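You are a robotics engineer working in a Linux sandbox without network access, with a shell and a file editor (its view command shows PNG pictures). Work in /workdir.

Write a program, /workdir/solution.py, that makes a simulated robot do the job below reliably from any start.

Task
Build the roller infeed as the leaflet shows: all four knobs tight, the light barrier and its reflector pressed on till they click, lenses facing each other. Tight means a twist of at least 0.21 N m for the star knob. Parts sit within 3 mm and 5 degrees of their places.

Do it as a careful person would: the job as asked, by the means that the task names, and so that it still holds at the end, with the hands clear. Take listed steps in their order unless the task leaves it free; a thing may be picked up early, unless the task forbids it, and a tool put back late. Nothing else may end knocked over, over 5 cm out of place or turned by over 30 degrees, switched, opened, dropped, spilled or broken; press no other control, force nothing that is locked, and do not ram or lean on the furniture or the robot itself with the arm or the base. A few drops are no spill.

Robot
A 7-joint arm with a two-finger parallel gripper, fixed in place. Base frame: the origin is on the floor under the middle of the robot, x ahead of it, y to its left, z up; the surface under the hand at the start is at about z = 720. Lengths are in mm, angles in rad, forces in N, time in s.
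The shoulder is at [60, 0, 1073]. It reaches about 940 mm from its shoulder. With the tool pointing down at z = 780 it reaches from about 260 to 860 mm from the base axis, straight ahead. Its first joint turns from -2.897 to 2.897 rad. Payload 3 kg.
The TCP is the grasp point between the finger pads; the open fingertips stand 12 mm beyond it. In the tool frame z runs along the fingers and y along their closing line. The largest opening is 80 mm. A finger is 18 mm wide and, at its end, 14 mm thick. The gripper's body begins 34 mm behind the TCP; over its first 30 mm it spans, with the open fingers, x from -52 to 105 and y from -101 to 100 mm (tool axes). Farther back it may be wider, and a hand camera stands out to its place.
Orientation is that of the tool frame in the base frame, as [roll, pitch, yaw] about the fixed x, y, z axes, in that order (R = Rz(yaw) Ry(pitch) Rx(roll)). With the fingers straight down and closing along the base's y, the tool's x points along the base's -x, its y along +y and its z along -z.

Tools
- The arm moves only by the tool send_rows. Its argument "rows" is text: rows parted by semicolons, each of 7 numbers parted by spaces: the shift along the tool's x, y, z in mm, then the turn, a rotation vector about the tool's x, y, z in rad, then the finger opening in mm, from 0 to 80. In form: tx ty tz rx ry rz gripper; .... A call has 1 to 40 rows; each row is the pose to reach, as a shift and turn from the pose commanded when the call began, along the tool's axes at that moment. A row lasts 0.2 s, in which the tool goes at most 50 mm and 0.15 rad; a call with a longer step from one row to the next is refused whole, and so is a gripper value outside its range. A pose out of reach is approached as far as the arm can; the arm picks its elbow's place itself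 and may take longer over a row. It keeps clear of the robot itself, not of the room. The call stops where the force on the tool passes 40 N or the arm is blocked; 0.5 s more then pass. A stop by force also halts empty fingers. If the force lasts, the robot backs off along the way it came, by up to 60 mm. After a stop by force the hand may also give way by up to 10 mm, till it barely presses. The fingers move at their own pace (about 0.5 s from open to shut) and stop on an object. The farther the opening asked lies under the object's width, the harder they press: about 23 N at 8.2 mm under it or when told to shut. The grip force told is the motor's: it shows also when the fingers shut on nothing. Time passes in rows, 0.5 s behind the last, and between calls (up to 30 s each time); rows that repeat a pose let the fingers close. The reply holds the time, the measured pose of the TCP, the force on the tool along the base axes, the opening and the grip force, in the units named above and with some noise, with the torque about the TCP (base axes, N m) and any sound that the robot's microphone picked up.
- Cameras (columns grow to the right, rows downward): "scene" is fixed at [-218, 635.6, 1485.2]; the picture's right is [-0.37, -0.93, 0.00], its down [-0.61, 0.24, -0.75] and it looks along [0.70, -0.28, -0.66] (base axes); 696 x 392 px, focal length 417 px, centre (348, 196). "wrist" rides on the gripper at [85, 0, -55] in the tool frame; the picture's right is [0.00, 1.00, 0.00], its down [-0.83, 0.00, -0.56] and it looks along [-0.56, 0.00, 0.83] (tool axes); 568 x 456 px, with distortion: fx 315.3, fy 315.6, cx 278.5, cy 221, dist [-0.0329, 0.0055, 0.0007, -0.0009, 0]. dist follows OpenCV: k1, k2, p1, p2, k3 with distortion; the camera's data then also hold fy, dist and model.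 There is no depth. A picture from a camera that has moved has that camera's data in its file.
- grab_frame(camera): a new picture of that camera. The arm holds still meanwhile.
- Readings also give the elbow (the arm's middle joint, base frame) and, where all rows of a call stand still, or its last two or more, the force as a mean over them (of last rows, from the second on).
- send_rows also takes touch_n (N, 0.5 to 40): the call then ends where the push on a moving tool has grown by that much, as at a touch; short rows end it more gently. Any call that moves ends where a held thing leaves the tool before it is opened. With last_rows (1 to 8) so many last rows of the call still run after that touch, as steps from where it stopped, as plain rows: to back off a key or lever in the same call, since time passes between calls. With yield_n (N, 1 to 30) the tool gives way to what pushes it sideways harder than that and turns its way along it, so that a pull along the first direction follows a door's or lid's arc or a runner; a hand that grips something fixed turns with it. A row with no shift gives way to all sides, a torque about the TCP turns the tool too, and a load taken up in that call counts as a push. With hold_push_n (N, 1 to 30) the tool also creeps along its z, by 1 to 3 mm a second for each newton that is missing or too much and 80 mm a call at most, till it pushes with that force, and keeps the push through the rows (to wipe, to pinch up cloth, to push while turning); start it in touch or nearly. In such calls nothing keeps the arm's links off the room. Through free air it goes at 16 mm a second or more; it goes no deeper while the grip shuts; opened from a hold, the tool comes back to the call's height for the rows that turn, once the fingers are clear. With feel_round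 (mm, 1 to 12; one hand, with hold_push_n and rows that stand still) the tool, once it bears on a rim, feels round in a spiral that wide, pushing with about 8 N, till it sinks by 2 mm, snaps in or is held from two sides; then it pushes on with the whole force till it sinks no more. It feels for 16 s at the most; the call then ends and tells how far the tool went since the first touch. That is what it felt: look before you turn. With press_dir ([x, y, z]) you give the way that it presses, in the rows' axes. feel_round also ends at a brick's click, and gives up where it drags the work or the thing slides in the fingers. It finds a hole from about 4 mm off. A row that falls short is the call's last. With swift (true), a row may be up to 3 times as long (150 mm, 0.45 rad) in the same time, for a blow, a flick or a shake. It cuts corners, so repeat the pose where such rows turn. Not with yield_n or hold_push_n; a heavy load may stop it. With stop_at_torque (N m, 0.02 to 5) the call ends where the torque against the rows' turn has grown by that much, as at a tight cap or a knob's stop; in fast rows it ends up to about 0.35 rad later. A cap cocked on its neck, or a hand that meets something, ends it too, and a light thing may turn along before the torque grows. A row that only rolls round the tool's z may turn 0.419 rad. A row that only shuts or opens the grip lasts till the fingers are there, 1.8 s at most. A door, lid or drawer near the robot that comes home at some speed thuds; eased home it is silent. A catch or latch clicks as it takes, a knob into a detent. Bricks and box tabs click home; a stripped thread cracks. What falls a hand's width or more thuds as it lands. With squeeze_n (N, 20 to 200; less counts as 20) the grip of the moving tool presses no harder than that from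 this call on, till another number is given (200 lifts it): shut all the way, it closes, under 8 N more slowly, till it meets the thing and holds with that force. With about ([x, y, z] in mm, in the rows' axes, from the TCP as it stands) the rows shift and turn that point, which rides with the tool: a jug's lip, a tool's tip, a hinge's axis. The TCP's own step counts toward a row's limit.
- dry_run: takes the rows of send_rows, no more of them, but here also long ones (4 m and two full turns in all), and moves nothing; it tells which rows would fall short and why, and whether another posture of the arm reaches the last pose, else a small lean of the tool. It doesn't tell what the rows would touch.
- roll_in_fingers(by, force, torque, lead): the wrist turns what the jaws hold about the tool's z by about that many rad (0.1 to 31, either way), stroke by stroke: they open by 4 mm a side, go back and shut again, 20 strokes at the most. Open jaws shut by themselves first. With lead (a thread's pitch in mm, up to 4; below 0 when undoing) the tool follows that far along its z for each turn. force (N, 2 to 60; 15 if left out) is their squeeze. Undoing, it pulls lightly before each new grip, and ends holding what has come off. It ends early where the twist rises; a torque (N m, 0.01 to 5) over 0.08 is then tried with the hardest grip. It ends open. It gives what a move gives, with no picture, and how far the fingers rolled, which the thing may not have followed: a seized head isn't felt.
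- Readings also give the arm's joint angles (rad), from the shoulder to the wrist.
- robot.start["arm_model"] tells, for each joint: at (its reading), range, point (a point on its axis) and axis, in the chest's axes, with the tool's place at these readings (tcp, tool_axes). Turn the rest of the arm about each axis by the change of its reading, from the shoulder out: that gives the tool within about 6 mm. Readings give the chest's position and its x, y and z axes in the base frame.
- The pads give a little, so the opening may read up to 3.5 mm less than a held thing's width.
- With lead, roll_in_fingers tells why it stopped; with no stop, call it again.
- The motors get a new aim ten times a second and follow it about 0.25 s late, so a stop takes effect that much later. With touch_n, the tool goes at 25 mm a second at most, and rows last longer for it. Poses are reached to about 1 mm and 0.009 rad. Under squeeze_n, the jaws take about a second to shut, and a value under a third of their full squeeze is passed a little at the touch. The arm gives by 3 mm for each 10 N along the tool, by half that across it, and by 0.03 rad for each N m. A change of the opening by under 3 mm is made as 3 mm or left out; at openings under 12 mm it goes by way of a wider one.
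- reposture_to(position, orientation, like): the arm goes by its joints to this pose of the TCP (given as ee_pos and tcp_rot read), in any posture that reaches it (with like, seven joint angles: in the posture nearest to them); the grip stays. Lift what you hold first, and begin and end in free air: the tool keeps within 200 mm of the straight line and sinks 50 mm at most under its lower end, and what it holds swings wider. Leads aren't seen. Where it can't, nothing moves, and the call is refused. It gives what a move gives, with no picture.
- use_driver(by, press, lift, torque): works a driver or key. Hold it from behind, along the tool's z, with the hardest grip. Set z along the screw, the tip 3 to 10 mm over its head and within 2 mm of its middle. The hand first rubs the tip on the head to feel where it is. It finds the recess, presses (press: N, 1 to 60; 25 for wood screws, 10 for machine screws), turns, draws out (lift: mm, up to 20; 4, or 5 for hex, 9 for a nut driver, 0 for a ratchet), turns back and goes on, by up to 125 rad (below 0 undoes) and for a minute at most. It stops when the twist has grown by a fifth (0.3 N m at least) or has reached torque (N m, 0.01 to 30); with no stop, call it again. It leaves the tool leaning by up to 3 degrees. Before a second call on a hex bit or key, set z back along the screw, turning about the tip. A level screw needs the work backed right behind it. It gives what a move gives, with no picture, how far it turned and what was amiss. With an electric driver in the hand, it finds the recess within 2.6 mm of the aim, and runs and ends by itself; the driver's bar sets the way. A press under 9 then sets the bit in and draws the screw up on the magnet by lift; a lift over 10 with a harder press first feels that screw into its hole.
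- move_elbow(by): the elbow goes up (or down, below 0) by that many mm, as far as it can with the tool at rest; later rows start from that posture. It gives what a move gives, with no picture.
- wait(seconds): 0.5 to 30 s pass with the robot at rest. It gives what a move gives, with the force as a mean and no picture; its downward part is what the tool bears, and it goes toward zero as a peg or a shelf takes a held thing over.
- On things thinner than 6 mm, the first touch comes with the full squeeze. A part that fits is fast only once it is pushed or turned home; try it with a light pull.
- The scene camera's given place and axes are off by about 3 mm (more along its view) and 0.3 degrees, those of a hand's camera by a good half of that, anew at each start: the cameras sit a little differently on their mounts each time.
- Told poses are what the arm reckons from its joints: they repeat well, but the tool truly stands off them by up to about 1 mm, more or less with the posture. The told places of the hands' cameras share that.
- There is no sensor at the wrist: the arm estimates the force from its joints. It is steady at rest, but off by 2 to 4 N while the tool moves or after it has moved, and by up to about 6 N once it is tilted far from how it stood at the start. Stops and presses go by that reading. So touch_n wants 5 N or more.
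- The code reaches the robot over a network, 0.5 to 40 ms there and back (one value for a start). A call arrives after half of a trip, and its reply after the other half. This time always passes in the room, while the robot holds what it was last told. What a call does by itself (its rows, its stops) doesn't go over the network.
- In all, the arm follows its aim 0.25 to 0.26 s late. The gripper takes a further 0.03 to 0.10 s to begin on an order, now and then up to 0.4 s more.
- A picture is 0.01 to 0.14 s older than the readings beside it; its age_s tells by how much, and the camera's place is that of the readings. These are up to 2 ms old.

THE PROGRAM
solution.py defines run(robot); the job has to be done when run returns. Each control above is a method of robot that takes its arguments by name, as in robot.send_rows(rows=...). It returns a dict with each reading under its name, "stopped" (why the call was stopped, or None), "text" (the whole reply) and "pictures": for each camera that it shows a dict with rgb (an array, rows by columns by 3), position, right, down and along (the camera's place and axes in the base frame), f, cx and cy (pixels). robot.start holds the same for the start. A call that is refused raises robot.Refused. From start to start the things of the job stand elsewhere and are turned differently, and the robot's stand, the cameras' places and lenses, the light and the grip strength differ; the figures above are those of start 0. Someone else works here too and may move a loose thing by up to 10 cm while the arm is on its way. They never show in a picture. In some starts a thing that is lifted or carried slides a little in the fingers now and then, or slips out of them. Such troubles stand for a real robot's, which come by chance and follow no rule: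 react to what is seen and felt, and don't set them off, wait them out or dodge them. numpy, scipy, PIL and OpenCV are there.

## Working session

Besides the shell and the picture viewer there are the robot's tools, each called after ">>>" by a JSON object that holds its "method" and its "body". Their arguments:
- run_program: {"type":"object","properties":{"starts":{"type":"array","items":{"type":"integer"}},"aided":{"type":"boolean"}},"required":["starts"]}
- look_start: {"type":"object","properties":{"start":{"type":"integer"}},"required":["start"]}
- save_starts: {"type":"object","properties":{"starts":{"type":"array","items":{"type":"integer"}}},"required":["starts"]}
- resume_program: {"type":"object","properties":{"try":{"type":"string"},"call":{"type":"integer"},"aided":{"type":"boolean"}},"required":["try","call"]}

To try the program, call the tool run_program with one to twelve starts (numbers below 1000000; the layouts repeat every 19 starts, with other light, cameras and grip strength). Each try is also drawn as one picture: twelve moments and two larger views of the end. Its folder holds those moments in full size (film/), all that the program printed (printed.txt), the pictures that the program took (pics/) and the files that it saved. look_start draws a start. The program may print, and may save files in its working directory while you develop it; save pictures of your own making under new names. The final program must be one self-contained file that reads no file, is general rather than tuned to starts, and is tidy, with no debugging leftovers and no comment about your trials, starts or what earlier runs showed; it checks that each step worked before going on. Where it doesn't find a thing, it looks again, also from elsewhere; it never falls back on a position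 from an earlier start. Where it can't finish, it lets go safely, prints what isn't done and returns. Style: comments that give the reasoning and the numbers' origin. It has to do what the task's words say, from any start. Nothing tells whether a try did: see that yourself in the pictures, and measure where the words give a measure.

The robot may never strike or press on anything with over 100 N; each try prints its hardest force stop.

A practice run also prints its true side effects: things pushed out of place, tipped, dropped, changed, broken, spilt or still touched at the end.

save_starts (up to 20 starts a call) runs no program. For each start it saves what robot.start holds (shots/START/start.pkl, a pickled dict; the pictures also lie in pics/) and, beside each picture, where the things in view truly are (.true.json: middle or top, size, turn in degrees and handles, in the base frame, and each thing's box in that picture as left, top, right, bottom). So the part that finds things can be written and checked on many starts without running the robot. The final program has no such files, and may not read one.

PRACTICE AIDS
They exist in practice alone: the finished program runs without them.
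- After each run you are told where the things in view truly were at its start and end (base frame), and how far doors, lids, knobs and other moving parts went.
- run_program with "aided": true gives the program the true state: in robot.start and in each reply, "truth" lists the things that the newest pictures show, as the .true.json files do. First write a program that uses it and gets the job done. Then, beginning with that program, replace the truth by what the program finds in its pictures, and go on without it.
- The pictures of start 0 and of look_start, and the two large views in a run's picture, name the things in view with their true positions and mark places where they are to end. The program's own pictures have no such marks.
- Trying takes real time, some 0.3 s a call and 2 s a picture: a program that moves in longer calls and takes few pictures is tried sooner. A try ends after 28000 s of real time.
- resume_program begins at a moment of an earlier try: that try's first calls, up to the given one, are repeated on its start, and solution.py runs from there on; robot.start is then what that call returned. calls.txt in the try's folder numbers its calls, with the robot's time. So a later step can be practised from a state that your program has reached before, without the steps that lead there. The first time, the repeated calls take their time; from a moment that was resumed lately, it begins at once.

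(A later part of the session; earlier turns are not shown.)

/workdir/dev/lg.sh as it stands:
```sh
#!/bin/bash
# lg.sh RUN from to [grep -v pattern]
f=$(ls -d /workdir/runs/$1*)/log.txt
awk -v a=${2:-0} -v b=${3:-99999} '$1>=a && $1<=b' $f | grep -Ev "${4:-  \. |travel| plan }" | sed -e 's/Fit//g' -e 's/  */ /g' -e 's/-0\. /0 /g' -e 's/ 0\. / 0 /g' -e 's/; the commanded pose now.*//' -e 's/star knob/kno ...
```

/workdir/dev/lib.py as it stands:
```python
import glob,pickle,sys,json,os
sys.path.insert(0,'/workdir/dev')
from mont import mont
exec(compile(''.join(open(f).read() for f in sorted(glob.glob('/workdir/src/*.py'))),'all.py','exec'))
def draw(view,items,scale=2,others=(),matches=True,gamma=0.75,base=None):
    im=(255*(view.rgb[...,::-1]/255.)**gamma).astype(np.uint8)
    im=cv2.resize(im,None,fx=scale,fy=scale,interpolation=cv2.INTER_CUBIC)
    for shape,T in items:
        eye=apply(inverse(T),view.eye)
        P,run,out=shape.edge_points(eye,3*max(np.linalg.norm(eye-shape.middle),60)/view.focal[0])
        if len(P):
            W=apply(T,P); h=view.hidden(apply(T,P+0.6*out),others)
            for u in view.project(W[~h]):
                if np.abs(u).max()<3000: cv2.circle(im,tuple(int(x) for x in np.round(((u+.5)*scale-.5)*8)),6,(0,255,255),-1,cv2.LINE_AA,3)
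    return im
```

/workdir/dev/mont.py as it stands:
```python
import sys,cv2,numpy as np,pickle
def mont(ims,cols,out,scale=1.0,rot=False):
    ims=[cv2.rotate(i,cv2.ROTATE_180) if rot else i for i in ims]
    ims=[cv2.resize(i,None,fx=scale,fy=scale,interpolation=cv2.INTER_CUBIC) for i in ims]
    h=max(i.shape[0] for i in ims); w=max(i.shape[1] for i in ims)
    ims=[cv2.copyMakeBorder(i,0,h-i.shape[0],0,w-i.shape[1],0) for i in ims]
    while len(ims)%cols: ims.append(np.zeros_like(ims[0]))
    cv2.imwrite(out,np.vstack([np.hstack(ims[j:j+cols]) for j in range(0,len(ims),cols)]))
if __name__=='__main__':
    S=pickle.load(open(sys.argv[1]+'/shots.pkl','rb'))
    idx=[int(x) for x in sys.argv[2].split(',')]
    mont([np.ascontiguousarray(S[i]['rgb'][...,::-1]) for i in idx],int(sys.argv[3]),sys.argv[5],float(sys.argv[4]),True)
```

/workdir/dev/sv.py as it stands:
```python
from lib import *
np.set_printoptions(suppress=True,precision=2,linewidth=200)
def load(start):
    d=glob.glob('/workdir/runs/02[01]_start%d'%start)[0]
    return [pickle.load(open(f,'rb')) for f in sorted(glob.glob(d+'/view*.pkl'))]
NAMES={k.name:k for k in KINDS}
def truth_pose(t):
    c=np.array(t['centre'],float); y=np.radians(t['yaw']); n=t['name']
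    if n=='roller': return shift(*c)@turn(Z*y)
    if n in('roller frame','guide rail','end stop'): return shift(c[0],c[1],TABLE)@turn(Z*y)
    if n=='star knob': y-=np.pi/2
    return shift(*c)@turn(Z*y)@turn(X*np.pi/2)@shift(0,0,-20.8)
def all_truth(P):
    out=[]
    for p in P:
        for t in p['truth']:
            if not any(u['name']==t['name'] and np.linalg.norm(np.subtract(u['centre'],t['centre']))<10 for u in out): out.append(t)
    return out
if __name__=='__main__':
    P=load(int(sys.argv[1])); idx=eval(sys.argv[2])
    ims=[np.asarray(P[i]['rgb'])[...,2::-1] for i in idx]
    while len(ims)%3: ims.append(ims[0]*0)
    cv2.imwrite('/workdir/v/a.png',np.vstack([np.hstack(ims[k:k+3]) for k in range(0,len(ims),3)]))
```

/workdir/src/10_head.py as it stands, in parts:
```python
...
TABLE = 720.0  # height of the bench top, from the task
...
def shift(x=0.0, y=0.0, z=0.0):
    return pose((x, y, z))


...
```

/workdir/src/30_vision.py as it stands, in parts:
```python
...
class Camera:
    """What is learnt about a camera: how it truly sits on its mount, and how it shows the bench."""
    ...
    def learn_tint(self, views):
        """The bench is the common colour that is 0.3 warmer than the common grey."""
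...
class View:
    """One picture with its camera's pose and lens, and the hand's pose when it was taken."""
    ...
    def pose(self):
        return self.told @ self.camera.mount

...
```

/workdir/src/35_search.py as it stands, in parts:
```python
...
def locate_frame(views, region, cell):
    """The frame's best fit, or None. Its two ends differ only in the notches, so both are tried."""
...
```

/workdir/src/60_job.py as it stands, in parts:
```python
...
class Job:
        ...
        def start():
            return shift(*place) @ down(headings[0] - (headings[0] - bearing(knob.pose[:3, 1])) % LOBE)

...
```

```bash
cd /workdir/dev && cat > t58.py <<'EOF'
from sv import *
import lib
pc=convincing; last=[]
def spy(f,n): last.append(f); return pc(f,n)
lib.convincing=spy
T={}
for d in glob.glob('/workdir/shots/*'):
    for f in glob.glob(d+'/pics/*.true.json'):
        J=json.load(open(f)); J=J if isinstance(J,list) else J.get('things',J)
        for t in J:
            if t['name']=='roller frame': T[int(os.path.basename(d))]=t
for s in sorted(int(os.path.basename(d)) for d in glob.glob('/workdir/shots/*'))[eval(sys.argv[1])]:
    S=pickle.load(open('/workdir/shots/%d/start.pkl'%s,'rb')); v=View(S['pictures']['scene'],Camera()); v.camera.learn_tint([v]); del last[:]
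    f=locate_frame([v],(shift(300,0,TABLE),(1300,1900,56)),7); t=T.get(s) or next((T[k] for k in T if k%19==s%19),None)
    g=last[-1] if last else None
    print(s,s%19,'found' if f else 'NONE',g and '%.2f/%d off %.0f'%(g.share,g.tried,np.linalg.norm(g.pose[:2,3]-t['centre'][:2])),'' if s in T else '(no truth)',v.camera.tint,flush=True)
EOF
(python t58.py "slice(0,None,2)" > /tmp/a.txt 2>&1 &  python t58.py "slice(1,None,2)" > /tmp/b.txt 2>&1; wait); sort -k2,2n /tmp/a.txt /tmp/b.txt | awk '{printf "%s | ", $0; if (NR%3==0) print ""}'
```

```text
0 0 found 1.00/112 off 9  [0.36 0.01] | 209 0 found 1.00/117 off 8  [0.42 0.01] | 228 0 found 1.00/136 off 7  [0.35 0.02] | 
247 0 found 1.00/102 off 3  [0.32 0.  ] | 1 1 found 1.00/111 off 12  [0.31 0.  ] | 210 1 found 1.00/113 off 11  [0.31 0.03] | 
229 1 found 1.00/108 off 8  [0.25 0.01] | 248 1 found 1.00/111 off 4  [0.37 0.03] | 2 2 found 1.00/140 off 8  [0.36 0.01] | 
211 2 found 1.00/145 off 3  [0.39 0.03] | 230 2 found 1.00/126 off 6  [ 0.26 -0.  ] | 249 2 found 1.00/122 off 10  [ 0.27 -0.  ] | 
212 3 found 0.99/123 off 11  [0.26 0.02] | 231 3 found 1.00/115 off 3  [0.37 0.  ] | 250 3 found 1.00/132 off 4  [0.28 0.01] | 
3 3 found 1.00/113 off 7  [0.31 0.02] | 213 4 found 1.00/121 off 4  [0.35 0.01] | 232 4 found 0.99/106 off 12  [0.36 0.02] | 
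251 4 found 1.00/115 off 8  [0.22 0.  ] | 4 4 found 1.00/121 off 1  [0.33 0.02] | 214 5 found 1.00/119 off 8  [0.25 0.01] | 
233 5 found 0.99/131 off 10  [0.29 0.01] | 252 5 found 1.00/122 off 6  [0.29 0.01] | 5 5 found 1.00/124 off 7  [0.3  0.02] | 
215 6 found 1.00/118 off 10  [0.23 0.01] | 234 6 found 0.92/123 off 11  [0.3  0.02] | 253 6 found 0.99/82 off 10  [0.18 0.03] | 
6 6 found 1.00/111 off 2  [0.26 0.01] | 216 7 found 1.00/127 off 1  [ 0.44 -0.01] | 235 7 found 1.00/130 off 1  [0.35 0.01] | 
254 7 found 1.00/125 off 4  [0.34 0.05] | 7 7 found 1.00/130 off 3  [0.34 0.01] | 217 8 found 1.00/147 off 2  [0.23 0.01] | 
236 8 found 0.99/81 off 6  [0.35 0.01] | 255 8 found 1.00/127 off 6  [0.36 0.  ] | 8 8 found 1.00/134 off 2  [0.37 0.02] | 
218 9 found 0.98/116 off 13  [0.35 0.03] | 237 9 found 1.00/113 off 6  [0.37 0.02] | 256 9 found 1.00/126 off 5  [0.27 0.04] | 
9 9 found 1.00/91 off 3  [0.33 0.01] | 10 10 found 1.00/111 off 2  [0.34 0.02] | 200 10 found 1.00/117 off 2  [0.28 0.03] | 
219 10 found 0.99/129 off 9  [0.33 0.01] | 238 10 found 1.00/134 off 10  [0.26 0.02] | 257 10 found 1.00/120 off 8  [0.3  0.02] | 
11 11 found 0.99/136 off 6  [0.3  0.01] | 201 11 found 1.00/139 off 5  [0.3  0.02] | 220 11 found 1.00/84 off 6  [0.33 0.01] | 
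239 11 found 1.00/114 off 10  [0.31 0.02] | 258 11 found 1.00/112 off 9  [0.28 0.03] | 12 12 found 1.00/131 off 3  [0.27 0.01] | 
202 12 found 1.00/117 off 4  [0.29 0.  ] | 221 12 found 1.00/141 off 5  [0.29 0.01] | 240 12 found 1.00/142 off 5  [0.3  0.01] | 
259 12 found 1.00/119 off 12  [0.32 0.02] | 13 13 found 1.00/132 off 3  [0.34 0.01] | 203 13 found 1.00/143 off 4  [0.39 0.01] | 
222 13 found 1.00/132 off 3  [0.28 0.03] | 241 13 found 1.00/127 off 4  [0.31 0.02] | 14 14 found 1.00/158 off 3  [ 0.33 -0.  ] | 
204 14 found 1.00/131 off 3  [0.35 0.01] | 223 14 found 1.00/137 off 2  [0.32 0.01] | 242 14 found 1.00/126 off 2  [ 0.3  -0.01] | 
15 15 found 1.00/127 off 2  [0.33 0.01] | 205 15 found 1.00/121 off 9  [0.32 0.01] | 224 15 found 1.00/140 off 10  [0.32 0.01] | 
243 15 found 1.00/113 off 3  [0.24 0.02] | 16 16 found 1.00/129 off 4  [0.33 0.01] | 206 16 found 1.00/125 off 7  [0.32 0.01] | 
225 16 found 1.00/124 off 6  [0.23 0.02] | 244 16 found 1.00/122 off 4  [0.29 0.02] | 17 17 found 1.00/138 off 3  [0.22 0.02] | 
207 17 found 0.99/114 off 8  [0.31 0.02] | 226 17 found 1.00/141 off 2  [0.22 0.04] | 245 17 found 1.00/139 off 9  [0.28 0.01] | 
18 18 found 1.00/129 off 11  [0.3  0.01] | 208 18 found 1.00/123 off 3  [0.35 0.04] | 227 18 found 1.00/127 off 10  [0.31 0.02] | 
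246 18 found 1.00/140 off 5  [0.31 0.02] | 
```

```bash
cd /workdir && grep -n "FILL seat[67] " runs/037_start109/log.txt; W=230 dev/lg.sh 037_start109 150 290 "  \. |travel|review| search|frame_in" | awk '/FILL seat6/{f=1} f' | head -48
```

```text
219: 154  294  258 === FILL seat6 end stop
830: 479  867  926 === FILL seat7 guide rail
154 === FILL seat6 end stop
154 plan [[knob@[618.2 349. 734.1]] seat9]  
154 plan [[knob@[618.2 349. 734.1]] seat9 1 [[ 130. 700.]
154 plan [[knob@[618.2 349. 734.1]] seat9 1 [[ 130. 700.]
157 confirm [knob@[617.9 349.2 734.1] [v157]] -> True [(0.79/104) (0.82/103)]x8 moved [ 0.21 0 -0.08 0 0.01 0 ] truth off [-2.1 1.2 -0.9] yaw -134.0 tilt 90
157 plan [[knob@[617.9 349.2 734.1]] seat9 1 [[ 130. 700.]
159 confirm [knob@[617.9 348.8 734.1] [v157 v159]] -> True [(0.72/235) (0.62/142)]x8 moved [-0.2 0 -0.22 0 0 0 ] truth off [-2.1 0.8 -0.9] yaw -134.0 tilt 90
162 lift [14 Move(hold [ 2.07 7.73 20.7 -0.27 -2.08 2.08] w41 take 57.4 leave 57.4 goal [620.16 214.11 734.1 1.06 1.42 1.42] lean 15 stop)] -> True 
164 see_hold [v164]  [(0.63/146) (0.43/127)]x12 slid [-0.26 0.84 -0.38 0 0 0 ] truth off [-1.9 1.9 -1.4] yaw -133.0 tilt 90
166 see_hold [v166]  [(0.65/162) (0.65/165)]x12 slid [ 0.27 0.54 0.34 0 0 0. ] truth off [-2.3 0.8 -1.1] yaw -131.0 tilt 90
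168 lower [[620.16 214.11 734.1 1.06 1.42 1.42] 1.50]  off [ 0.1 0.02 0.23 0 0 0 ]
171 confirm [knob@[640.4 219.9 734.4] [v171]] -> True [(0.68/142) (0.81/140)]x8 moved [-0.31 0.77 0.39 0.02 0 0.03] truth off [-1.6 0.9 -0.6] yaw -164.0 tilt 90
171 plan [[light barrier@[593.4 262.5 729.8]] seat14] -> [light barrier@[593.4 262.5 729.8] Move(hold [ 0 6. 33.5 1.21 1.21 -1.21] w26 take 41.7 leave 41.7 goal [608.99 300.73 729.75 1.57 0.04 0.04] lean 0 stop)] 
171 plan [[reflector@[459.4 277.8 727.8]] seat13] -> [reflector@[459.4 277.8 727.8] Move(hold [ 0 8. 20.75 1.57 0 0 ] w42 take 57.5 leave 51.5 goal [510.56 201.52 727.8 0.47 1.96 1.96] lean 0 stop)] 
171 plan [[] seat6]  
171 plan [[end stop@[727.3 361.8 752.4]] seat6] -> [end stop@[727.3 361.8 752.4] Move(hold [ 0 0. 53. 2.22 -2.22 0 ] w18 take 33.8 leave 33.8 goal [555.68 392.02 731.9 0 0 -0.81] lean 0 SEAT)] 
171 plan [[end stop@[727.3 361.8 752.4]] seat6] -> [end stop@[727.3 361.8 752.4] Move(hold [ 0 0. 53. 2.22 -2.22 0 ] w18 take 33.8 leave 33.8 goal [555.68 392.02 731.9 0 0 -0.81] lean 0 SEAT)] 
174 confirm [end stop@[726.3 362.5 752.4] [v174]] -> True [(0.98/228) (0.96/230)]x7 moved [-0.69 1.02 0 0 0 0 ] truth off [-1.7 2.5 -0.6] yaw 17.0 tilt 0
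174 plan [[end stop@[726.3 362.5 752.4]] seat6] -> [end stop@[726.3 362.5 752.4] Move(hold [ 0 0. 53. 2.22 -2.22 0 ] w18 take 33.8 leave 33.8 goal [555.68 392.02 731.9 0 0 -0.81] lean 0 SEAT)] 
176 confirm [end stop@[726.4 362.5 752.4] [v174 v176]] -> True [(0.94/549) (0.94/314)]x7 moved [ 0.04 -0.07 0 0 0 0. ] truth off [-1.6 2.5 -0.6] yaw 17.0 tilt 0
179 lift [14 Move(hold [ 0 0. 53. 2.22 -2.22 0 ] w18 take 33.8 leave 33.8 goal [555.68 392.02 731.9 0 0 -0.81] lean 0 SEAT)] -> True 
180 DROPPED end stop [565. 391. 854.]
190 confirm [guide rail@[339.8 404.2 734. ] [v187 v190]] -> True [(0.91/425) (0.92/226)]x9 moved [-0.44 -0.42 0.01 0 0 0 ] truth off [-2.2 1.2 0 ] yaw -50.0 tilt 0
190 confirm [knob@[727.3 190.2 734.1] [v185]] -> True [(0.93/40) (0.93/41)]x8 moved [-0.69 0 0.01 0 0 0. ] truth off [-1.7 1.2 -0.9] yaw -172.0 tilt 90
190 confirm [knob@[640.7 219.9 734.4] [v185 v187 v190]] -> True [(0.85/177) (0.66/64)]x8 moved [ 0.38 -0.01 0.24 0 -0.02 0 ] truth off [-1.3 0.9 -0.6] yaw -164.0 tilt 90
190 confirm [knob@[493.8 157.7 734.1] [v190 v185]] -> True [(0.82/91) (0.91/44)]x8 moved [ 0.74 0 -0.08 0 0 0 ] truth off [-1.2 0.7 -0.9] yaw -55.0 tilt 90
190 confirm [knob@[564. 178.3 734.1] [v190]] -> True [(0.89/57) (0.86/57)]x8 moved [ 0.97 0 0.01 0 -0.01 0 ] truth off [-2. 0.3 -0.9] yaw -66.0 tilt 90
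190 confirm [reflector@[459.2 277.4 727.8] [v187 v185 v190]] -> True [(0.85/148) (0.91/45)]x7 moved [ 0.71 0 -0.16 0 -0.01 0 ] truth off [-1.8 0.4 -0.2] yaw 33.0 tilt 90
190 confirm [light barrier@[593.3 262.4 729.8] [v185 v187 v190]] -> True [(0.94/174) (1.00/60)]x7 moved [ 0.23 0 0.07 0 0 0 ] truth off [-1.7 1.4 -0.2] yaw 32.0 tilt 90
190 find_missing [[v185 v187 v190] [[564.9 391.4 720. 0 0. 0 ] [480 480 72]]] -> True [(0.81/583) (0.81/583)]x6 missing []; last [('end stop@[613.6 360.9 728.9]', array([-1., 0., -0.]), 'truth off [-1.4 0.9 -2.1] yaw -160.0 tilt 9
190 plan [[light barrier@[593.3 262.4 729.8]] seat14] -> [light barrier@[593.3 262.4 729.8] Move(hold [ 0 6. 33.5 1.21 1.21 -1.21] w26 take 41.7 leave 41.7 goal [589.27 279.04 729.75 1.19 1.24 1.24] lean 0 stop)] 
190 plan [[] seat6]  
190 plan [[end stop@[613.6 360.9 728.9]] seat6] -> [end stop@[613.6 360.9 728.9] Move(hold [ -9.66 -44.59 32.5 1.07 1.4 1.4 ] w65 take 80 leave 71 goal [619.31 285.07 728.9 -0.69 1.46 0.69] lean 15 stop)] 
190 plan [[end stop@[613.6 360.9 728.9]] seat6] -> [end stop@[613.6 360.9 728.9] Move(hold [ -9.66 -44.59 32.5 1.07 1.4 1.4 ] w65 take 80 leave 71 goal [619.31 285.07 728.9 -0.69 1.46 0.69] lean 15 stop)] 
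193 confirm [end stop@[613.5 361.3 732. ] [v193]] -> True [(0.84/268) (0.85/268)]x7 moved [-3.19 0.02 0.48 0 0. 0.05] truth off [-1.5 1.3 1. ] yaw -160.0 tilt 90
193 plan [[end stop@[613.5 361.3 732. ]] seat6] -> [end stop@[613.5 361.3 732. ] Move(hold [-12. 42. 32.5 1.21 1.21 1.21] w65 take 80 leave 80 goal [619.27 285.1 728.9 -0.68 1.46 0.68] lean 0 stop)] 
195 confirm [end stop@[613.5 361.3 732. ] [v193 v195]] -> True [(0.87/543) (0.83/276)]x7 moved [ 0 -0.01 -0.01 0 0 0 ] truth off [-1.5 1.3 1. ] yaw -160.0 tilt 90
198 lift [14 Move(hold [-12. 42. 32.5 1.21 1.21 1.21] w65 take 80 leave 80 goal [619.27 285.1 728.9 -0.68 1.46 0.68] lean 0 stop)] -> True 
200 see_hold [v200]  [(0.75/233) (0.78/231)]x2 slid [ 0.07 0.14 0.34 0 0 0.01] truth off [-2.1 1.4 0.2] yaw -31.0 tilt 90
202 see_hold [v202]  [(0.75/232) (0.78/232)]x2 slid [-0.17 -0.06 -0.07 0 0 0 ] truth off [-1.8 2. 0.2] yaw -31.0 tilt 90
204 lower [[619.27 285.1 728.9 -0.68 1.46 0.68] 1.50]  off [-0.96 0.09 -0.03 0 0. 0 ]
207 confirm [end stop@[640.2 309.5 728.9] [v207]] -> True [(0.92/274) (0.92/274)]x7 moved [-0.04 -0.43 -0.2 0 0. 0.01] truth off [-0.8 1.5 -0.1] yaw -40.0 tilt 90
207 plan [[light barrier@[593.3 262.4 729.8]] seat14] -> [light barrier@[593.3 262.4 729.8] Move(hold [ 0 6. 33.5 1.21 1.21 -1.21] w26 take 31.7 leave 41.7 goal [508.81 267.47 729.75 1.52 0.45 0.45] lean 0 stop)] 
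207 plan [[] seat6]  
207 plan [[end stop@[640.2 309.5 728.9]] seat6] -> [end stop@[640.2 309.5 728.9] Move(hold [-8.66 37. 32.5 -1.41 0.82 -0.82] w65 take 75 leave 80 goal [555.57 341.92 786.6 -0.18 -2.13 2.13] lean 60 stop)] 
207 plan [[end stop@[640.2 309.5 728.9]] seat6] -> [end stop@[640.2 309.5 728.9] Move(hold [-8.66 37. 32.5 -1.41 0.82 -0.82] w65 take 75 leave 80 goal [555.57 341.92 786.6 -0.18 -2.13 2.13] lean 60 stop)] 
210 confirm [end stop@[640.3 309.1 728.9] [v210]] -> True [(0.78/266) (0.82/265)]x7 moved [ 0.04 -0.29 -0.27 0 0 -0.01] truth off [-0.7 1.1 -0.1] yaw -40.0 tilt 90
210 plan [[end stop@[640.3 309.1 728.9]] seat6] -> [end stop@[640.3 309.1 728.9] Move(hold [-10.39 36. 32.5 -1.41 0.82 -0.82] w65 take 75 leave 80 goal [555.55 341.92 786.6 -0.18 -2.13 2.13] lean 60 stop)] 
```

```bash
cd /workdir; ls; ls src dev runs | head -150; wc -l src/*
```

```text
__pycache__
dev
pics
runs
shots
solution.py
src
src_bak_031
src_bak_036
src_old
start0
v
dev:
cases.pkl
dims.py
e1.py
e2.py
e3.py
e4.py
e5.py
e50.py
e51.py
e52.py
ed.py
explib.py
geo.py
h0.py
k1.py
lg.sh
lib.py
m1.py
m2.py
m3.py
m4.py
m5.py
m6.py
m7.py
m8.py
m9.py
mf.py
mk.sh
mont.py
rp.py
rs.sh
rv.py
sc.py
slips.py
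st.py
sv.py
t1.py
t10.py
t11.py
t12.py
t13.py
t14.py
t15.py
t16.py
t17.py
t18.py
t19.py
t2.py
t20.py
t21.py
t22.py
t23.py
t24.py
t25.py
t26.py
t27.py
t28.py
t29.py
t3.py
t30.py
t31.py
t32.py
t33.py
t34.py
t35.py
t36.py
t4.py
t40.py
t41.py
t42.py
t43.py
t44.py
t45.py
t46.py
t5.py
t50.py
t51.py
t52.py
t53.py
t54.py
t55.py
t56.py
t57.py
t58.py
t6.py
t7.py
t8.py
t9.py
vv.py
x_drop.py
x_log.py
x_survey.py

runs:
002_start14
003_start0
004_start0
005_start0
006_start0
006_start1
006_start10
006_start8
007_start0
008_start0
009_start0
010_start0
011_start0
012_start0
013_start19
014_start19
015_start19
016_start19
017_start19
018_start19
019_start19
020_start20
020_start21
020_start22
020_start23
020_start24
020_start25
020_start26
021_start27
021_start28
021_start29
021_start30
021_start31
021_start32
021_start33
021_start34
021_start35
021_start36
021_start37
021_start38
022_start39
022_start40
023_start41
023_start42
023_start43
023_start44
023_start45
023_start46
023_start47
023_start48
023_start49
024_start50
024_start51
024_start52
024_start53
    96 src/10_head.py
   178 src/20_shapes.py
   150 src/25_parts.py
   248 src/30_vision.py
   256 src/35_search.py
   110 src/38_relief.py
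   191 src/40_arm.py
   177 src/45_plan.py
   277 src/50_bench.py
   446 src/60_job.py
  2129 total
```

```bash
cd /workdir; cat src/10_head.py src/20_shapes.py src/25_parts.py
```

```text
import collections
import contextlib
import functools
import itertools

import cv2
import numpy as np
from scipy import ndimage
from scipy.spatial.transform import Rotation


class Setback(Exception):
    """A step went wrong in a way that a new look and a new try may mend."""


# ---------------------------------------------------------------------------
# Poses: 4 x 4 matrices, lengths in mm.
# ---------------------------------------------------------------------------

X, Y, Z = np.eye(3)
QUARTER, HALF = np.pi / 2, np.pi  # of a turn
TABLE = 720.0  # height of the bench top, from the task
SHOULDER = np.array([60.0, 0.0, 1073.0])  # from the task


def unit(v):
    v = np.asarray(v, float)
    return v / np.maximum(np.linalg.norm(v, axis=-1, keepdims=True), 1e-9)


def pose(place=(0, 0, 0), axes=np.eye(3)):
    T = np.eye(4)
    T[:3, :3], T[:3, 3] = axes, place
    return T


def shift(x=0.0, y=0.0, z=0.0):
    return pose((x, y, z))


def turn(vector):
    return pose(axes=Rotation.from_rotvec(np.asarray(vector, float)).as_matrix())


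def turn_of(T):
    return Rotation.from_matrix(T[:3, :3]).as_rotvec()


def inverse(T):
    return pose(-T[:3, :3].T @ T[:3, 3], T[:3, :3].T)


def apply(T, points):
    return np.asarray(points, float) @ T[:3, :3].T + T[:3, 3]


def nudge(six):
    """The small move given by a shift and a rotation vector."""
    return shift(*six[:3]) @ turn(six[3:])


def six_of(T):
    return np.r_[T[:3, 3], turn_of(T)]


def turned_about(T, point, vector):
    """T after a turn about a point, both given in the base frame."""
    return shift(*point) @ turn(vector) @ shift(*-np.asarray(point)) @ T


def bearing(v):
    return float(np.arctan2(v[1], v[0]))


def wrap(angle):
    return (angle + np.pi) % (2 * np.pi) - np.pi


def angle_between(a, b):
    return float(np.arccos(np.clip(unit(a) @ unit(b), -1, 1)))


def spaced(a, b, pitch):
    """Even steps from a to b, both included, none longer than the pitch."""
    return np.linspace(a, b, int(np.ceil(np.linalg.norm(np.subtract(b, a)) / pitch)) + 1)


def level(T):
    """The pose on the bench top under T, with T's heading."""
    return shift(T[0, 3], T[1, 3], TABLE) @ turn(Z * bearing(T[:3, 0]))


def cross2(a, b):
    return a[..., 0] * b[..., 1] - a[..., 1] * b[..., 0]


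# ---------------------------------------------------------------------------
# Shapes. Every part is a few prisms, which give its edges, outline and bulk.
# ---------------------------------------------------------------------------

ALONG = {"z": np.eye(4),                         # outline in (x, y)
         "x": pose(axes=np.c_[Y, Z, X]),         # outline in (y, z)
         "y": pose(axes=np.c_[Z, X, Y])}         # outline in (z, x)


class Prism:
    """An outline drawn out from lo to hi along one of the part's axes.

    `edges` names those worth fitting: the "lo" rim, the "hi" rim and the "side" edges.
    A prism that isn't `solid` (a hole's rim) hides nothing.
    """

    def __init__(self, outline, lo, hi, along="z", edges="lo hi side", solid=True):
        xy = np.asarray(outline, float)
        if cross2(xy, np.roll(xy, -1, 0)).sum() < 0:
            xy = xy[::-1]
        self.xy, self.run = xy, np.roll(xy, -1, 0) - xy
        self.lo, self.hi, self.solid, self.T = lo, hi, solid, ALONG[along]
        count, axes = len(xy), self.T[:3, :3]
        self.low, self.high = (np.c_[xy, np.full(count, h)] @ axes.T for h in (lo, hi))
        side = unit(np.c_[self.run[:, 1], -self.run[:, 0], np.zeros(count)]) @ axes.T
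        up, before = np.tile(axes[:, 2], (count, 1)), np.roll(side, 1, 0)
        # Facets that meet at under 45 degrees stand for a curve: they show only as its outline.
        sharp = (side * before).sum(1) < 0.7
        always = np.ones(count, bool)
        kinds = {"lo": (self.low, np.roll(self.low, -1, 0), side, -up, always),
                 "hi": (self.high, np.roll(self.high, -1, 0), side, up, always),
                 "side": (self.low, self.high, side, before, sharp)}
        self.edges = [kinds[name] for name in edges.split()]

    def covers(self, xy):
        """Whether points lie within the outline (by counting crossings)."""
        rise = xy[:, None, 1] - self.xy[:, 1]
        share = rise / np.where(self.run[:, 1] == 0, 1e-12, self.run[:, 1])
        spans = (rise < 0) != (rise < self.run[:, 1])
        return (spans & (xy[:, None, 0] < self.xy[:, 0] + share * self.run[:, 0])).sum(1) % 2 == 1

    def hides(self, points, eye):
        """Whether the prism stands between the points and the eye."""
        p, d = points @ self.T[:3, :3], (eye - points) @ self.T[:3, :3]
        to = self.xy - p[:, None, :2]
        slant = cross2(d[:, None, :2], self.run) + 1e-12
        t, share = cross2(to, self.run) / slant, cross2(to, d[:, None, :2]) / slant
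        height = p[:, None, 2] + t * d[:, None, 2]
        hit = ((t > 0) & (t < 1) & (share >= 0) & (share <= 1)
               & (height > self.lo) & (height < self.hi)).any(1)
        for cap in (self.lo, self.hi):
            t = (cap - p[:, 2]) / (d[:, 2] + 1e-12)
            hit |= (t > 0) & (t < 1) & self.covers(p[:, :2] + t[:, None] * d[:, :2])
        return hit

    def distance(self, points):
        """Distance from the prism's surface, below zero inside."""
        p = points @ self.T[:3, :3]
        to = p[:, None, :2] - self.xy
        share = np.clip((to * self.run).sum(2) / (self.run ** 2).sum(1), 0, 1)
        across = np.linalg.norm(to - share[..., None] * self.run, axis=2).min(1)
        across = np.where(self.covers(p[:, :2]), -across, across)
        along = np.maximum(self.lo - p[:, 2], p[:, 2] - self.hi)
        outside = np.hypot(np.maximum(across, 0), np.maximum(along, 0))
        return outside + np.minimum(np.maximum(across, along), 0)

    def skin(self, pitch):
        """Points all over the surface, no farther apart than the pitch."""
        rim = np.vstack([spaced(a, a + run, pitch)[:-1] for a, run in zip(self.xy, self.run)])
        cap = np.array(list(itertools.product(*(spaced(a.min(), a.max(), pitch) for a in self.xy.T))))
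        cap = cap[self.covers(cap)]
        layers = [*((rim, h) for h in spaced(self.lo, self.hi, pitch)), (cap, self.lo), (cap, self.hi)]
        return apply(self.T, np.vstack([np.c_[xy, np.full(len(xy), h)] for xy, h in layers]))


def rectangle(a0, a1, b0, b1):
    return [(a0, b0), (a1, b0), (a1, b1), (a0, b1)]


def circle(radius, a=0.0, b=0.0, facets=36):
    angle = np.arange(facets) * 2 * np.pi / facets
    return np.c_[a + radius * np.cos(angle), b + radius * np.sin(angle)]


def box(x0, x1, y0, y1, z0, z1, **options):
    return Prism(rectangle(x0, x1, y0, y1), z0, z1, **options)


class Shape:
    """A part's prisms and the name of its colour (see COLOURS)."""

    def __init__(self, colour, *prisms, middle=None):
        self.colour = colour
        self.solids = [p for p in prisms if p.solid]
        self.corners = np.vstack([np.r_[p.low, p.high] for p in self.solids])
        self.middle = (self.corners.min(0) + self.corners.max(0)) / 2 if middle is None else np.array(middle)
        self.radius = np.linalg.norm(self.corners - self.middle, axis=1).max()
        groups = [group for p in prisms for group in p.edges]
        self.edges = [np.concatenate(column) for column in zip(*groups)]

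    def hides(self, points, eye):
        hit = np.zeros(len(points), bool)
        ray = unit(eye - points)
        near = np.linalg.norm(np.cross(self.middle - points, ray), axis=1) < self.radius
        for prism in self.solids if near.any() else ():
            hit[near] |= prism.hides(points[near], eye)
        return hit

    def distance(self, points):
        return np.min([p.distance(points) for p in self.solids], axis=0)

    def apart(self, T, U):
        """How far the shape at T sticks out of the shape at U."""
        return self.distance(apply(inverse(U) @ T, self.corners[::len(self.corners) // 48 + 1])).max()

    def overlaps(self, T, other, U, share=0.12):
        """Whether the shape at T has that share of its bulk in common with another at U."""
        points = apply(inverse(U) @ T, self.probes[0])
        near = ((points > other.corners.min(0) - 1) & (points < other.corners.max(0) + 1)).all(1)
        return near.mean() > share and (other.distance(points[near]) < 0.5).sum() > share * len(points)

    @functools.cache
    def skin(self, pitch):
        return np.vstack([p.skin(pitch) for p in self.solids])

    def probes(self):
        """Random points in the shape and in a shell round it, to compare with what is seen."""
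        low, high = self.corners.min(0) - 8, self.corners.max(0) + 8
        points = np.random.default_rng(0).uniform(low, high, (6000, 3))
        distance = self.distance(points)
        return points[distance < -0.5][:80], points[(distance > 3) & (distance < 8)][:160]

    def edge_points(self, eye, step):
        """Points on the edges that the eye sees, with each edge's direction and outward side."""
        a, b, one, other, sharp = self.edges
        sees_one, sees_other = (((eye - a) * n).sum(1) > 0 for n in (one, other))
        keep = (sees_one != sees_other) | (sees_one & sharp)
        a, run, out = a[keep], (b - a)[keep], unit(one + other)[keep]
        # Even spacing along all the edges, end to end.
        length = np.linalg.norm(run, axis=1)
        ends = np.cumsum(length)
        at = np.arange(step / 2, ends[-1], step) if len(ends) else np.zeros(0)
        k = np.searchsorted(ends, at)
        back = ends[k] - at
        points = a[k] + run[k] * (1 - back / length[k])[:, None]
        # Corners are rounded in the pictures: stay off the ends of straight edges.
        margin = np.where(length[k] > 5, np.minimum(step / 2, length[k] / 4), 0)
        good = (back >= margin) & (length[k] - back >= margin)
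        good &= ~self.hides(points + 0.15 * out[k], eye)
        return points[good], unit(run[k])[good], out[k][good]


def hidden(points, eye, things):
    """Which points lie behind one of these (shape, pose)."""
    hit = np.zeros(len(points), bool)
    for shape, T in things:
        back = inverse(T)
        hit |= shape.hides(apply(back, points), apply(back, eye))
    return hit


class Assembly:
    """Several (shape, pose) whose edges are fitted as one shape's. The first carries the others."""

    def __init__(self, members):
        self.members, self.middle, self.probes = members, members[0][0].middle, members[0][0].probes

    def edge_points(self, eye, step):
        found = []
        for k, (shape, T) in enumerate(self.members):
            points, run, out = shape.edge_points(apply(inverse(T), eye), step)
            points, run, out = apply(T, points), run @ T[:3, :3].T, out @ T[:3, :3].T
            seen = ~hidden(points + 0.6 * out, eye, self.members[:k] + self.members[k + 1:])
            found.append((points[seen], run[seen], out[seen]))
        return map(np.concatenate, zip(*found))


# ---------------------------------------------------------------------------
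# The kit. Its sizes come from fitting these shapes to close wrist pictures;
# where each part goes is what the leaflet shows.
# ---------------------------------------------------------------------------

# The frame: origin on the bench under its middle, x toward the end stop, -y the label's side.
BEAM_TOP = 46.0
SLOTS = -133.0 + 47.0 * np.arange(6)
GROOVE = 141.0
STUDS = [(x, y) for y in (77.0, -77.0) for x in (-109.5, 31.5)]
PEG_X, PEG_Y = 118.0, 79.0  # the square peg is at -y, the flat one at +y
LENS_HEIGHT = 29.0  # over the foot of the light barrier and of the reflector


def frame_shape():
    inner, outer, end, notch_end = 58.1, 89.75, 154.85, 67.55
    beam = [(end, inner), (end, outer), (-end, outer), (-end, inner)]
    for x, half in [*((x, 4.75) for x in SLOTS), (GROOVE, 3.7)]:
        beam += [(x - half, inner), (x - half, notch_end), (x + half, notch_end), (x + half, inner)]
    beams = [Prism(np.array(beam) * [1, side], 0, BEAM_TOP, edges="hi") for side in (1, -1)]
    bars = [box(x - 15, x + 15, -inner, inner, 0, 10, edges="") for x in (-130, 0, 135)]
    studs = [Prism(circle(3, x, y, 12), BEAM_TOP, BEAM_TOP + 10.5, edges="") for x, y in STUDS]
    pegs = [box(PEG_X - a, PEG_X + a, y - b, y + b, BEAM_TOP, BEAM_TOP + 11, edges="")
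            for y, a, b in ((-PEG_Y, 4.6, 4.6), (PEG_Y, 9, 2.5))]
    return Shape("metal", *beams, *bars, *studs, *pegs)


FRAME = frame_shape()

# How a part can lie on the bench, and how often it must then be set down anew before the hand
# can take it the way that it is mounted.
Rest = collections.namedtuple("Rest", "pose stops")
# The middle between the pads, the line along which the jaws close, the width there, a cost for
# choosing it, by how much the TCP may stay short of that middle, and whether the part keeps from
# drooping. The fingertips must get well past the middle of what is round.
Pinch = collections.namedtuple("Pinch", "point across width cost shorts firm", defaults=[range(0, 13, 2), True])


class Kind:
    """A kind of part. Its own z points up once it is mounted.

    rests:  (rotation vector, stops) for each way to lie, and optionally the height of what it lies on
    twins:  rotation vectors that leave the part as it is
    alike:  more that leave only its outline as it is
    double: a move that leaves its outline so nearly as it is that only a close look tells
    lean:   how far the tool may lean while it mounts the part
    rise:   how far over its seat the part is clear of the frame
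    slants: angles by which the jaws may come askew, to reach farther; the part tips to meet the pads
    """

    def __init__(self, name, count, shape, rests, pinches, lean, rise, twins=(), alike=(), double=None, slants=()):
        self.name, self.count, self.shape, self.lean, self.rise = name, count, shape, lean, rise
        self.double = double
        self.slants = [0, *slants, *(-angle for angle in slants)]
        self.pinches = [Pinch(*p) for p in pinches]
        self.twins = [turned_about(np.eye(4), shape.middle, v) for v in (0 * Z, *twins)]
        self.alike = self.twins + [turned_about(np.eye(4), shape.middle, v) for v in alike]
        self.rests, self.looks = [], []
        for vector, stops, *raised in rests:
            T = turn(vector) @ shift(*-shape.middle)
            T = shift(z=sum(raised) - apply(T, shape.corners)[:, 2].min()) @ T
            if not raised:
                self.rests.append(Rest(T, stops))
            if not any(np.allclose((T @ a)[2], U[2]) for a in self.alike for U in self.looks):
                self.looks.append(T)

    def snapped(self, T, tolerance=1):
        """The level ways to lie that are near T, the nearest first; then T itself.

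        A tolerance of 1 is what a fit may be off by: 0.1 rad of tilt, or 6 mm of height.
        """
        if self is ROLLER:  # its spin means nothing: take the one with x level
            across = unit(np.cross(T[:3, 1], Z))
            T = pose(T[:3, 3], np.c_[across, T[:3, 1], np.cross(across, T[:3, 1])])
        middle, near = apply(T, self.shape.middle), []
        for rest in {tuple((look @ a)[2].round(2)): look @ a for look in self.looks for a in self.alike}.values():
            up = T[:3, :3] @ rest[2, :3]
            tilt, drop = angle_between(up, Z), middle[2] - TABLE - apply(rest, self.shape.middle)[2]
            if (off := np.hypot(tilt / 0.1, drop / 6)) < tolerance:
                near.append((off, shift(z=-drop) @ turned_about(T, middle, unit(np.cross(up, Z)) * tilt)))
        return [U for _, U in sorted(near, key=lambda pair: pair[0])] + [T]


def star_outline():
    angle = np.arange(40) * 2 * np.pi / 40
    return (14.3 + 2.15 * np.cos(5 * angle))[:, None] * np.c_[-np.sin(angle), np.cos(angle)]


def sensor_kind(name, colour, width, depth):
    """A box that looks along its +y and has its socket in its foot."""
    return Kind(name, 1, Shape(colour, box(-width / 2, width / 2, -depth / 2, depth / 2, 0, 41.5)),
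                rests=[(0 * X, 0), *((QUARTER * v, 1) for v in (X, -X, Y, -Y)), (HALF * X, 2)],
                pinches=[*(((0, 0, z), across, w, cost + (z < 20))
                           for z in (33.5, 8) for across, w, cost in ((X, width, 0), (Y, depth, 0.5))),
                         ((0, 0, 20.75), Z, 41.5, 1)],
                lean=0.1, rise=11, alike=HALF * np.eye(3))


# Origin at its middle, y along the axle. On their board the rollers lie 6 mm higher, and the
# fingertips clear its ribs with the TCP 4 mm over the axle.
ROLLER = Kind("roller", 6,
              Shape("grey", Prism(circle(15), -51, 51, "y", "side"), Prism(circle(13.6), -52.4, 52.4, "y", "lo hi"),
                    Prism(circle(12.4), -55.3, 55.3, "y", "lo hi"), Prism(circle(3.9, facets=24), -66, 66, "y")),
              rests=[(0 * X, 0), (0 * X, 0, 6)],
              pinches=[*(((0, y, 0), X, 30, abs(y) / 30, (4, 6, 8)) for y in (0, 22, -22, 44, -44)),
                       *(((0, y, 0), X, 7.8, 6, (0, 2, 4, 6, 8), False) for y in (65, -65))],
              lean=0.6, rise=24, twins=[HALF * Z], slants=(0.15, 0.25, 0.33))
# The others have their origin under the middle of the face that they stand on when mounted.
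STOP = Kind("end stop", 1,
            Shape("yellow", Prism([(8.9, 56), (3, 56), (3, 66.6), (-3, 66.6), (-3, 56), (-8.9, 56), (-8.9, -56),
                                   (-3, -56), (-3, -66.6), (3, -66.6), (3, -56), (8.9, -56)], 0, 64.8)),
            rests=[(0 * X, 0), (QUARTER * X, 1), (QUARTER * Y, 2)],
            pinches=[*(((0, y, z), X, 17.8, abs(y) / 60) for y in (0, 22, -22, 44, -44) for z in (53, 12)),
                     *(((0, y, 32.5), Z, 65, 1) for y in (0, 42, -42))],
            lean=0.6, rise=34, twins=HALF * np.eye(3), slants=(0.22, 0.44))
# An angle along x with its upright flange at -y, and two holes for the studs.
RAIL = Kind("guide rail", 2,
            Shape("green", Prism([(-16, 0), (16, 0), (16, 3.7), (-12, 3.7), (-12, 27.9), (-16, 27.9)],
                                 -109.8, 109.8, "x"),
                  *(Prism(circle(3.8, x, 3, 16), 0, 3.7, edges="hi", solid=False) for x in (-70.7, 70.7))),
            rests=[(0 * X, 0), (QUARTER * X, np.inf)],  # from its flange it can only be tipped over
            pinches=[((x, *point), across, 4, abs(x) / 40) for x in (0, 30, -30, 85, -85)
                     for point, across in (((-14, 20), Y), ((8, 2), Z))],
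            lean=0.45, rise=11, slants=(0.22, 0.44), double=turned_about(np.eye(4), (0, -16, 0), HALF * unit(Y + Z)))
# It lies on two lobes of its star, level or with its stem on the bench too. Jaws that close
# square to a lobe meet it evenly from both sides.
KNOB = Kind("star knob", 4,
            Shape("black", Prism(circle(7.8), 0, 12, edges="lo side"), Prism(circle(7.4), 12, 28.8, edges="side"),
                  Prism(star_outline(), 28.8, 41.4), middle=(0, 0, 20.7)),
            rests=[(0 * X, 0), (QUARTER * X, 1), ((QUARTER - 0.21) * X, 1), (HALF * X, 2)],
            pinches=[*(((0, 0, z), turn(Z * k * HALF / 5)[:3, 0], width, cost, range(least, 9, 2))
                       for z, width, cost, least in ((35, 31, 0, 4), (8, 15.6, 1, 0)) for k in range(5)),
                     ((0, 0, 20.7), Z, 41.4, 1)],
            lean=0.1, rise=7, twins=[Z * k * 2 * HALF / 5 for k in range(1, 5)])
REFLECTOR = sensor_kind("reflector", "red", 25.7, 15.6)
BARRIER = sensor_kind("light barrier", "blue", 25.7, 19.5)
KINDS = (ROLLER, STOP, RAIL, KNOB, REFLECTOR, BARRIER)

# The seats in the frame's axes, in the leaflet's order. The rails' flanges face the rollers, and
# the lenses face each other.
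Seat = collections.namedtuple("Seat", "kind pose")
SEATS = [*(Seat(ROLLER, shift(x, 0, 37)) for x in SLOTS),
         Seat(STOP, shift(GROOVE, 0, 12)),
         Seat(RAIL, shift(-39, 74, BEAM_TOP)),
         Seat(RAIL, shift(-39, -74, BEAM_TOP) @ turn(HALF * Z)),
         *(Seat(KNOB, shift(x, y, BEAM_TOP + 4)) for x, y in STUDS),
         Seat(REFLECTOR, shift(PEG_X, PEG_Y, BEAM_TOP) @ turn(HALF * Z)),
         Seat(BARRIER, shift(PEG_X, -PEG_Y, BEAM_TOP))]
```

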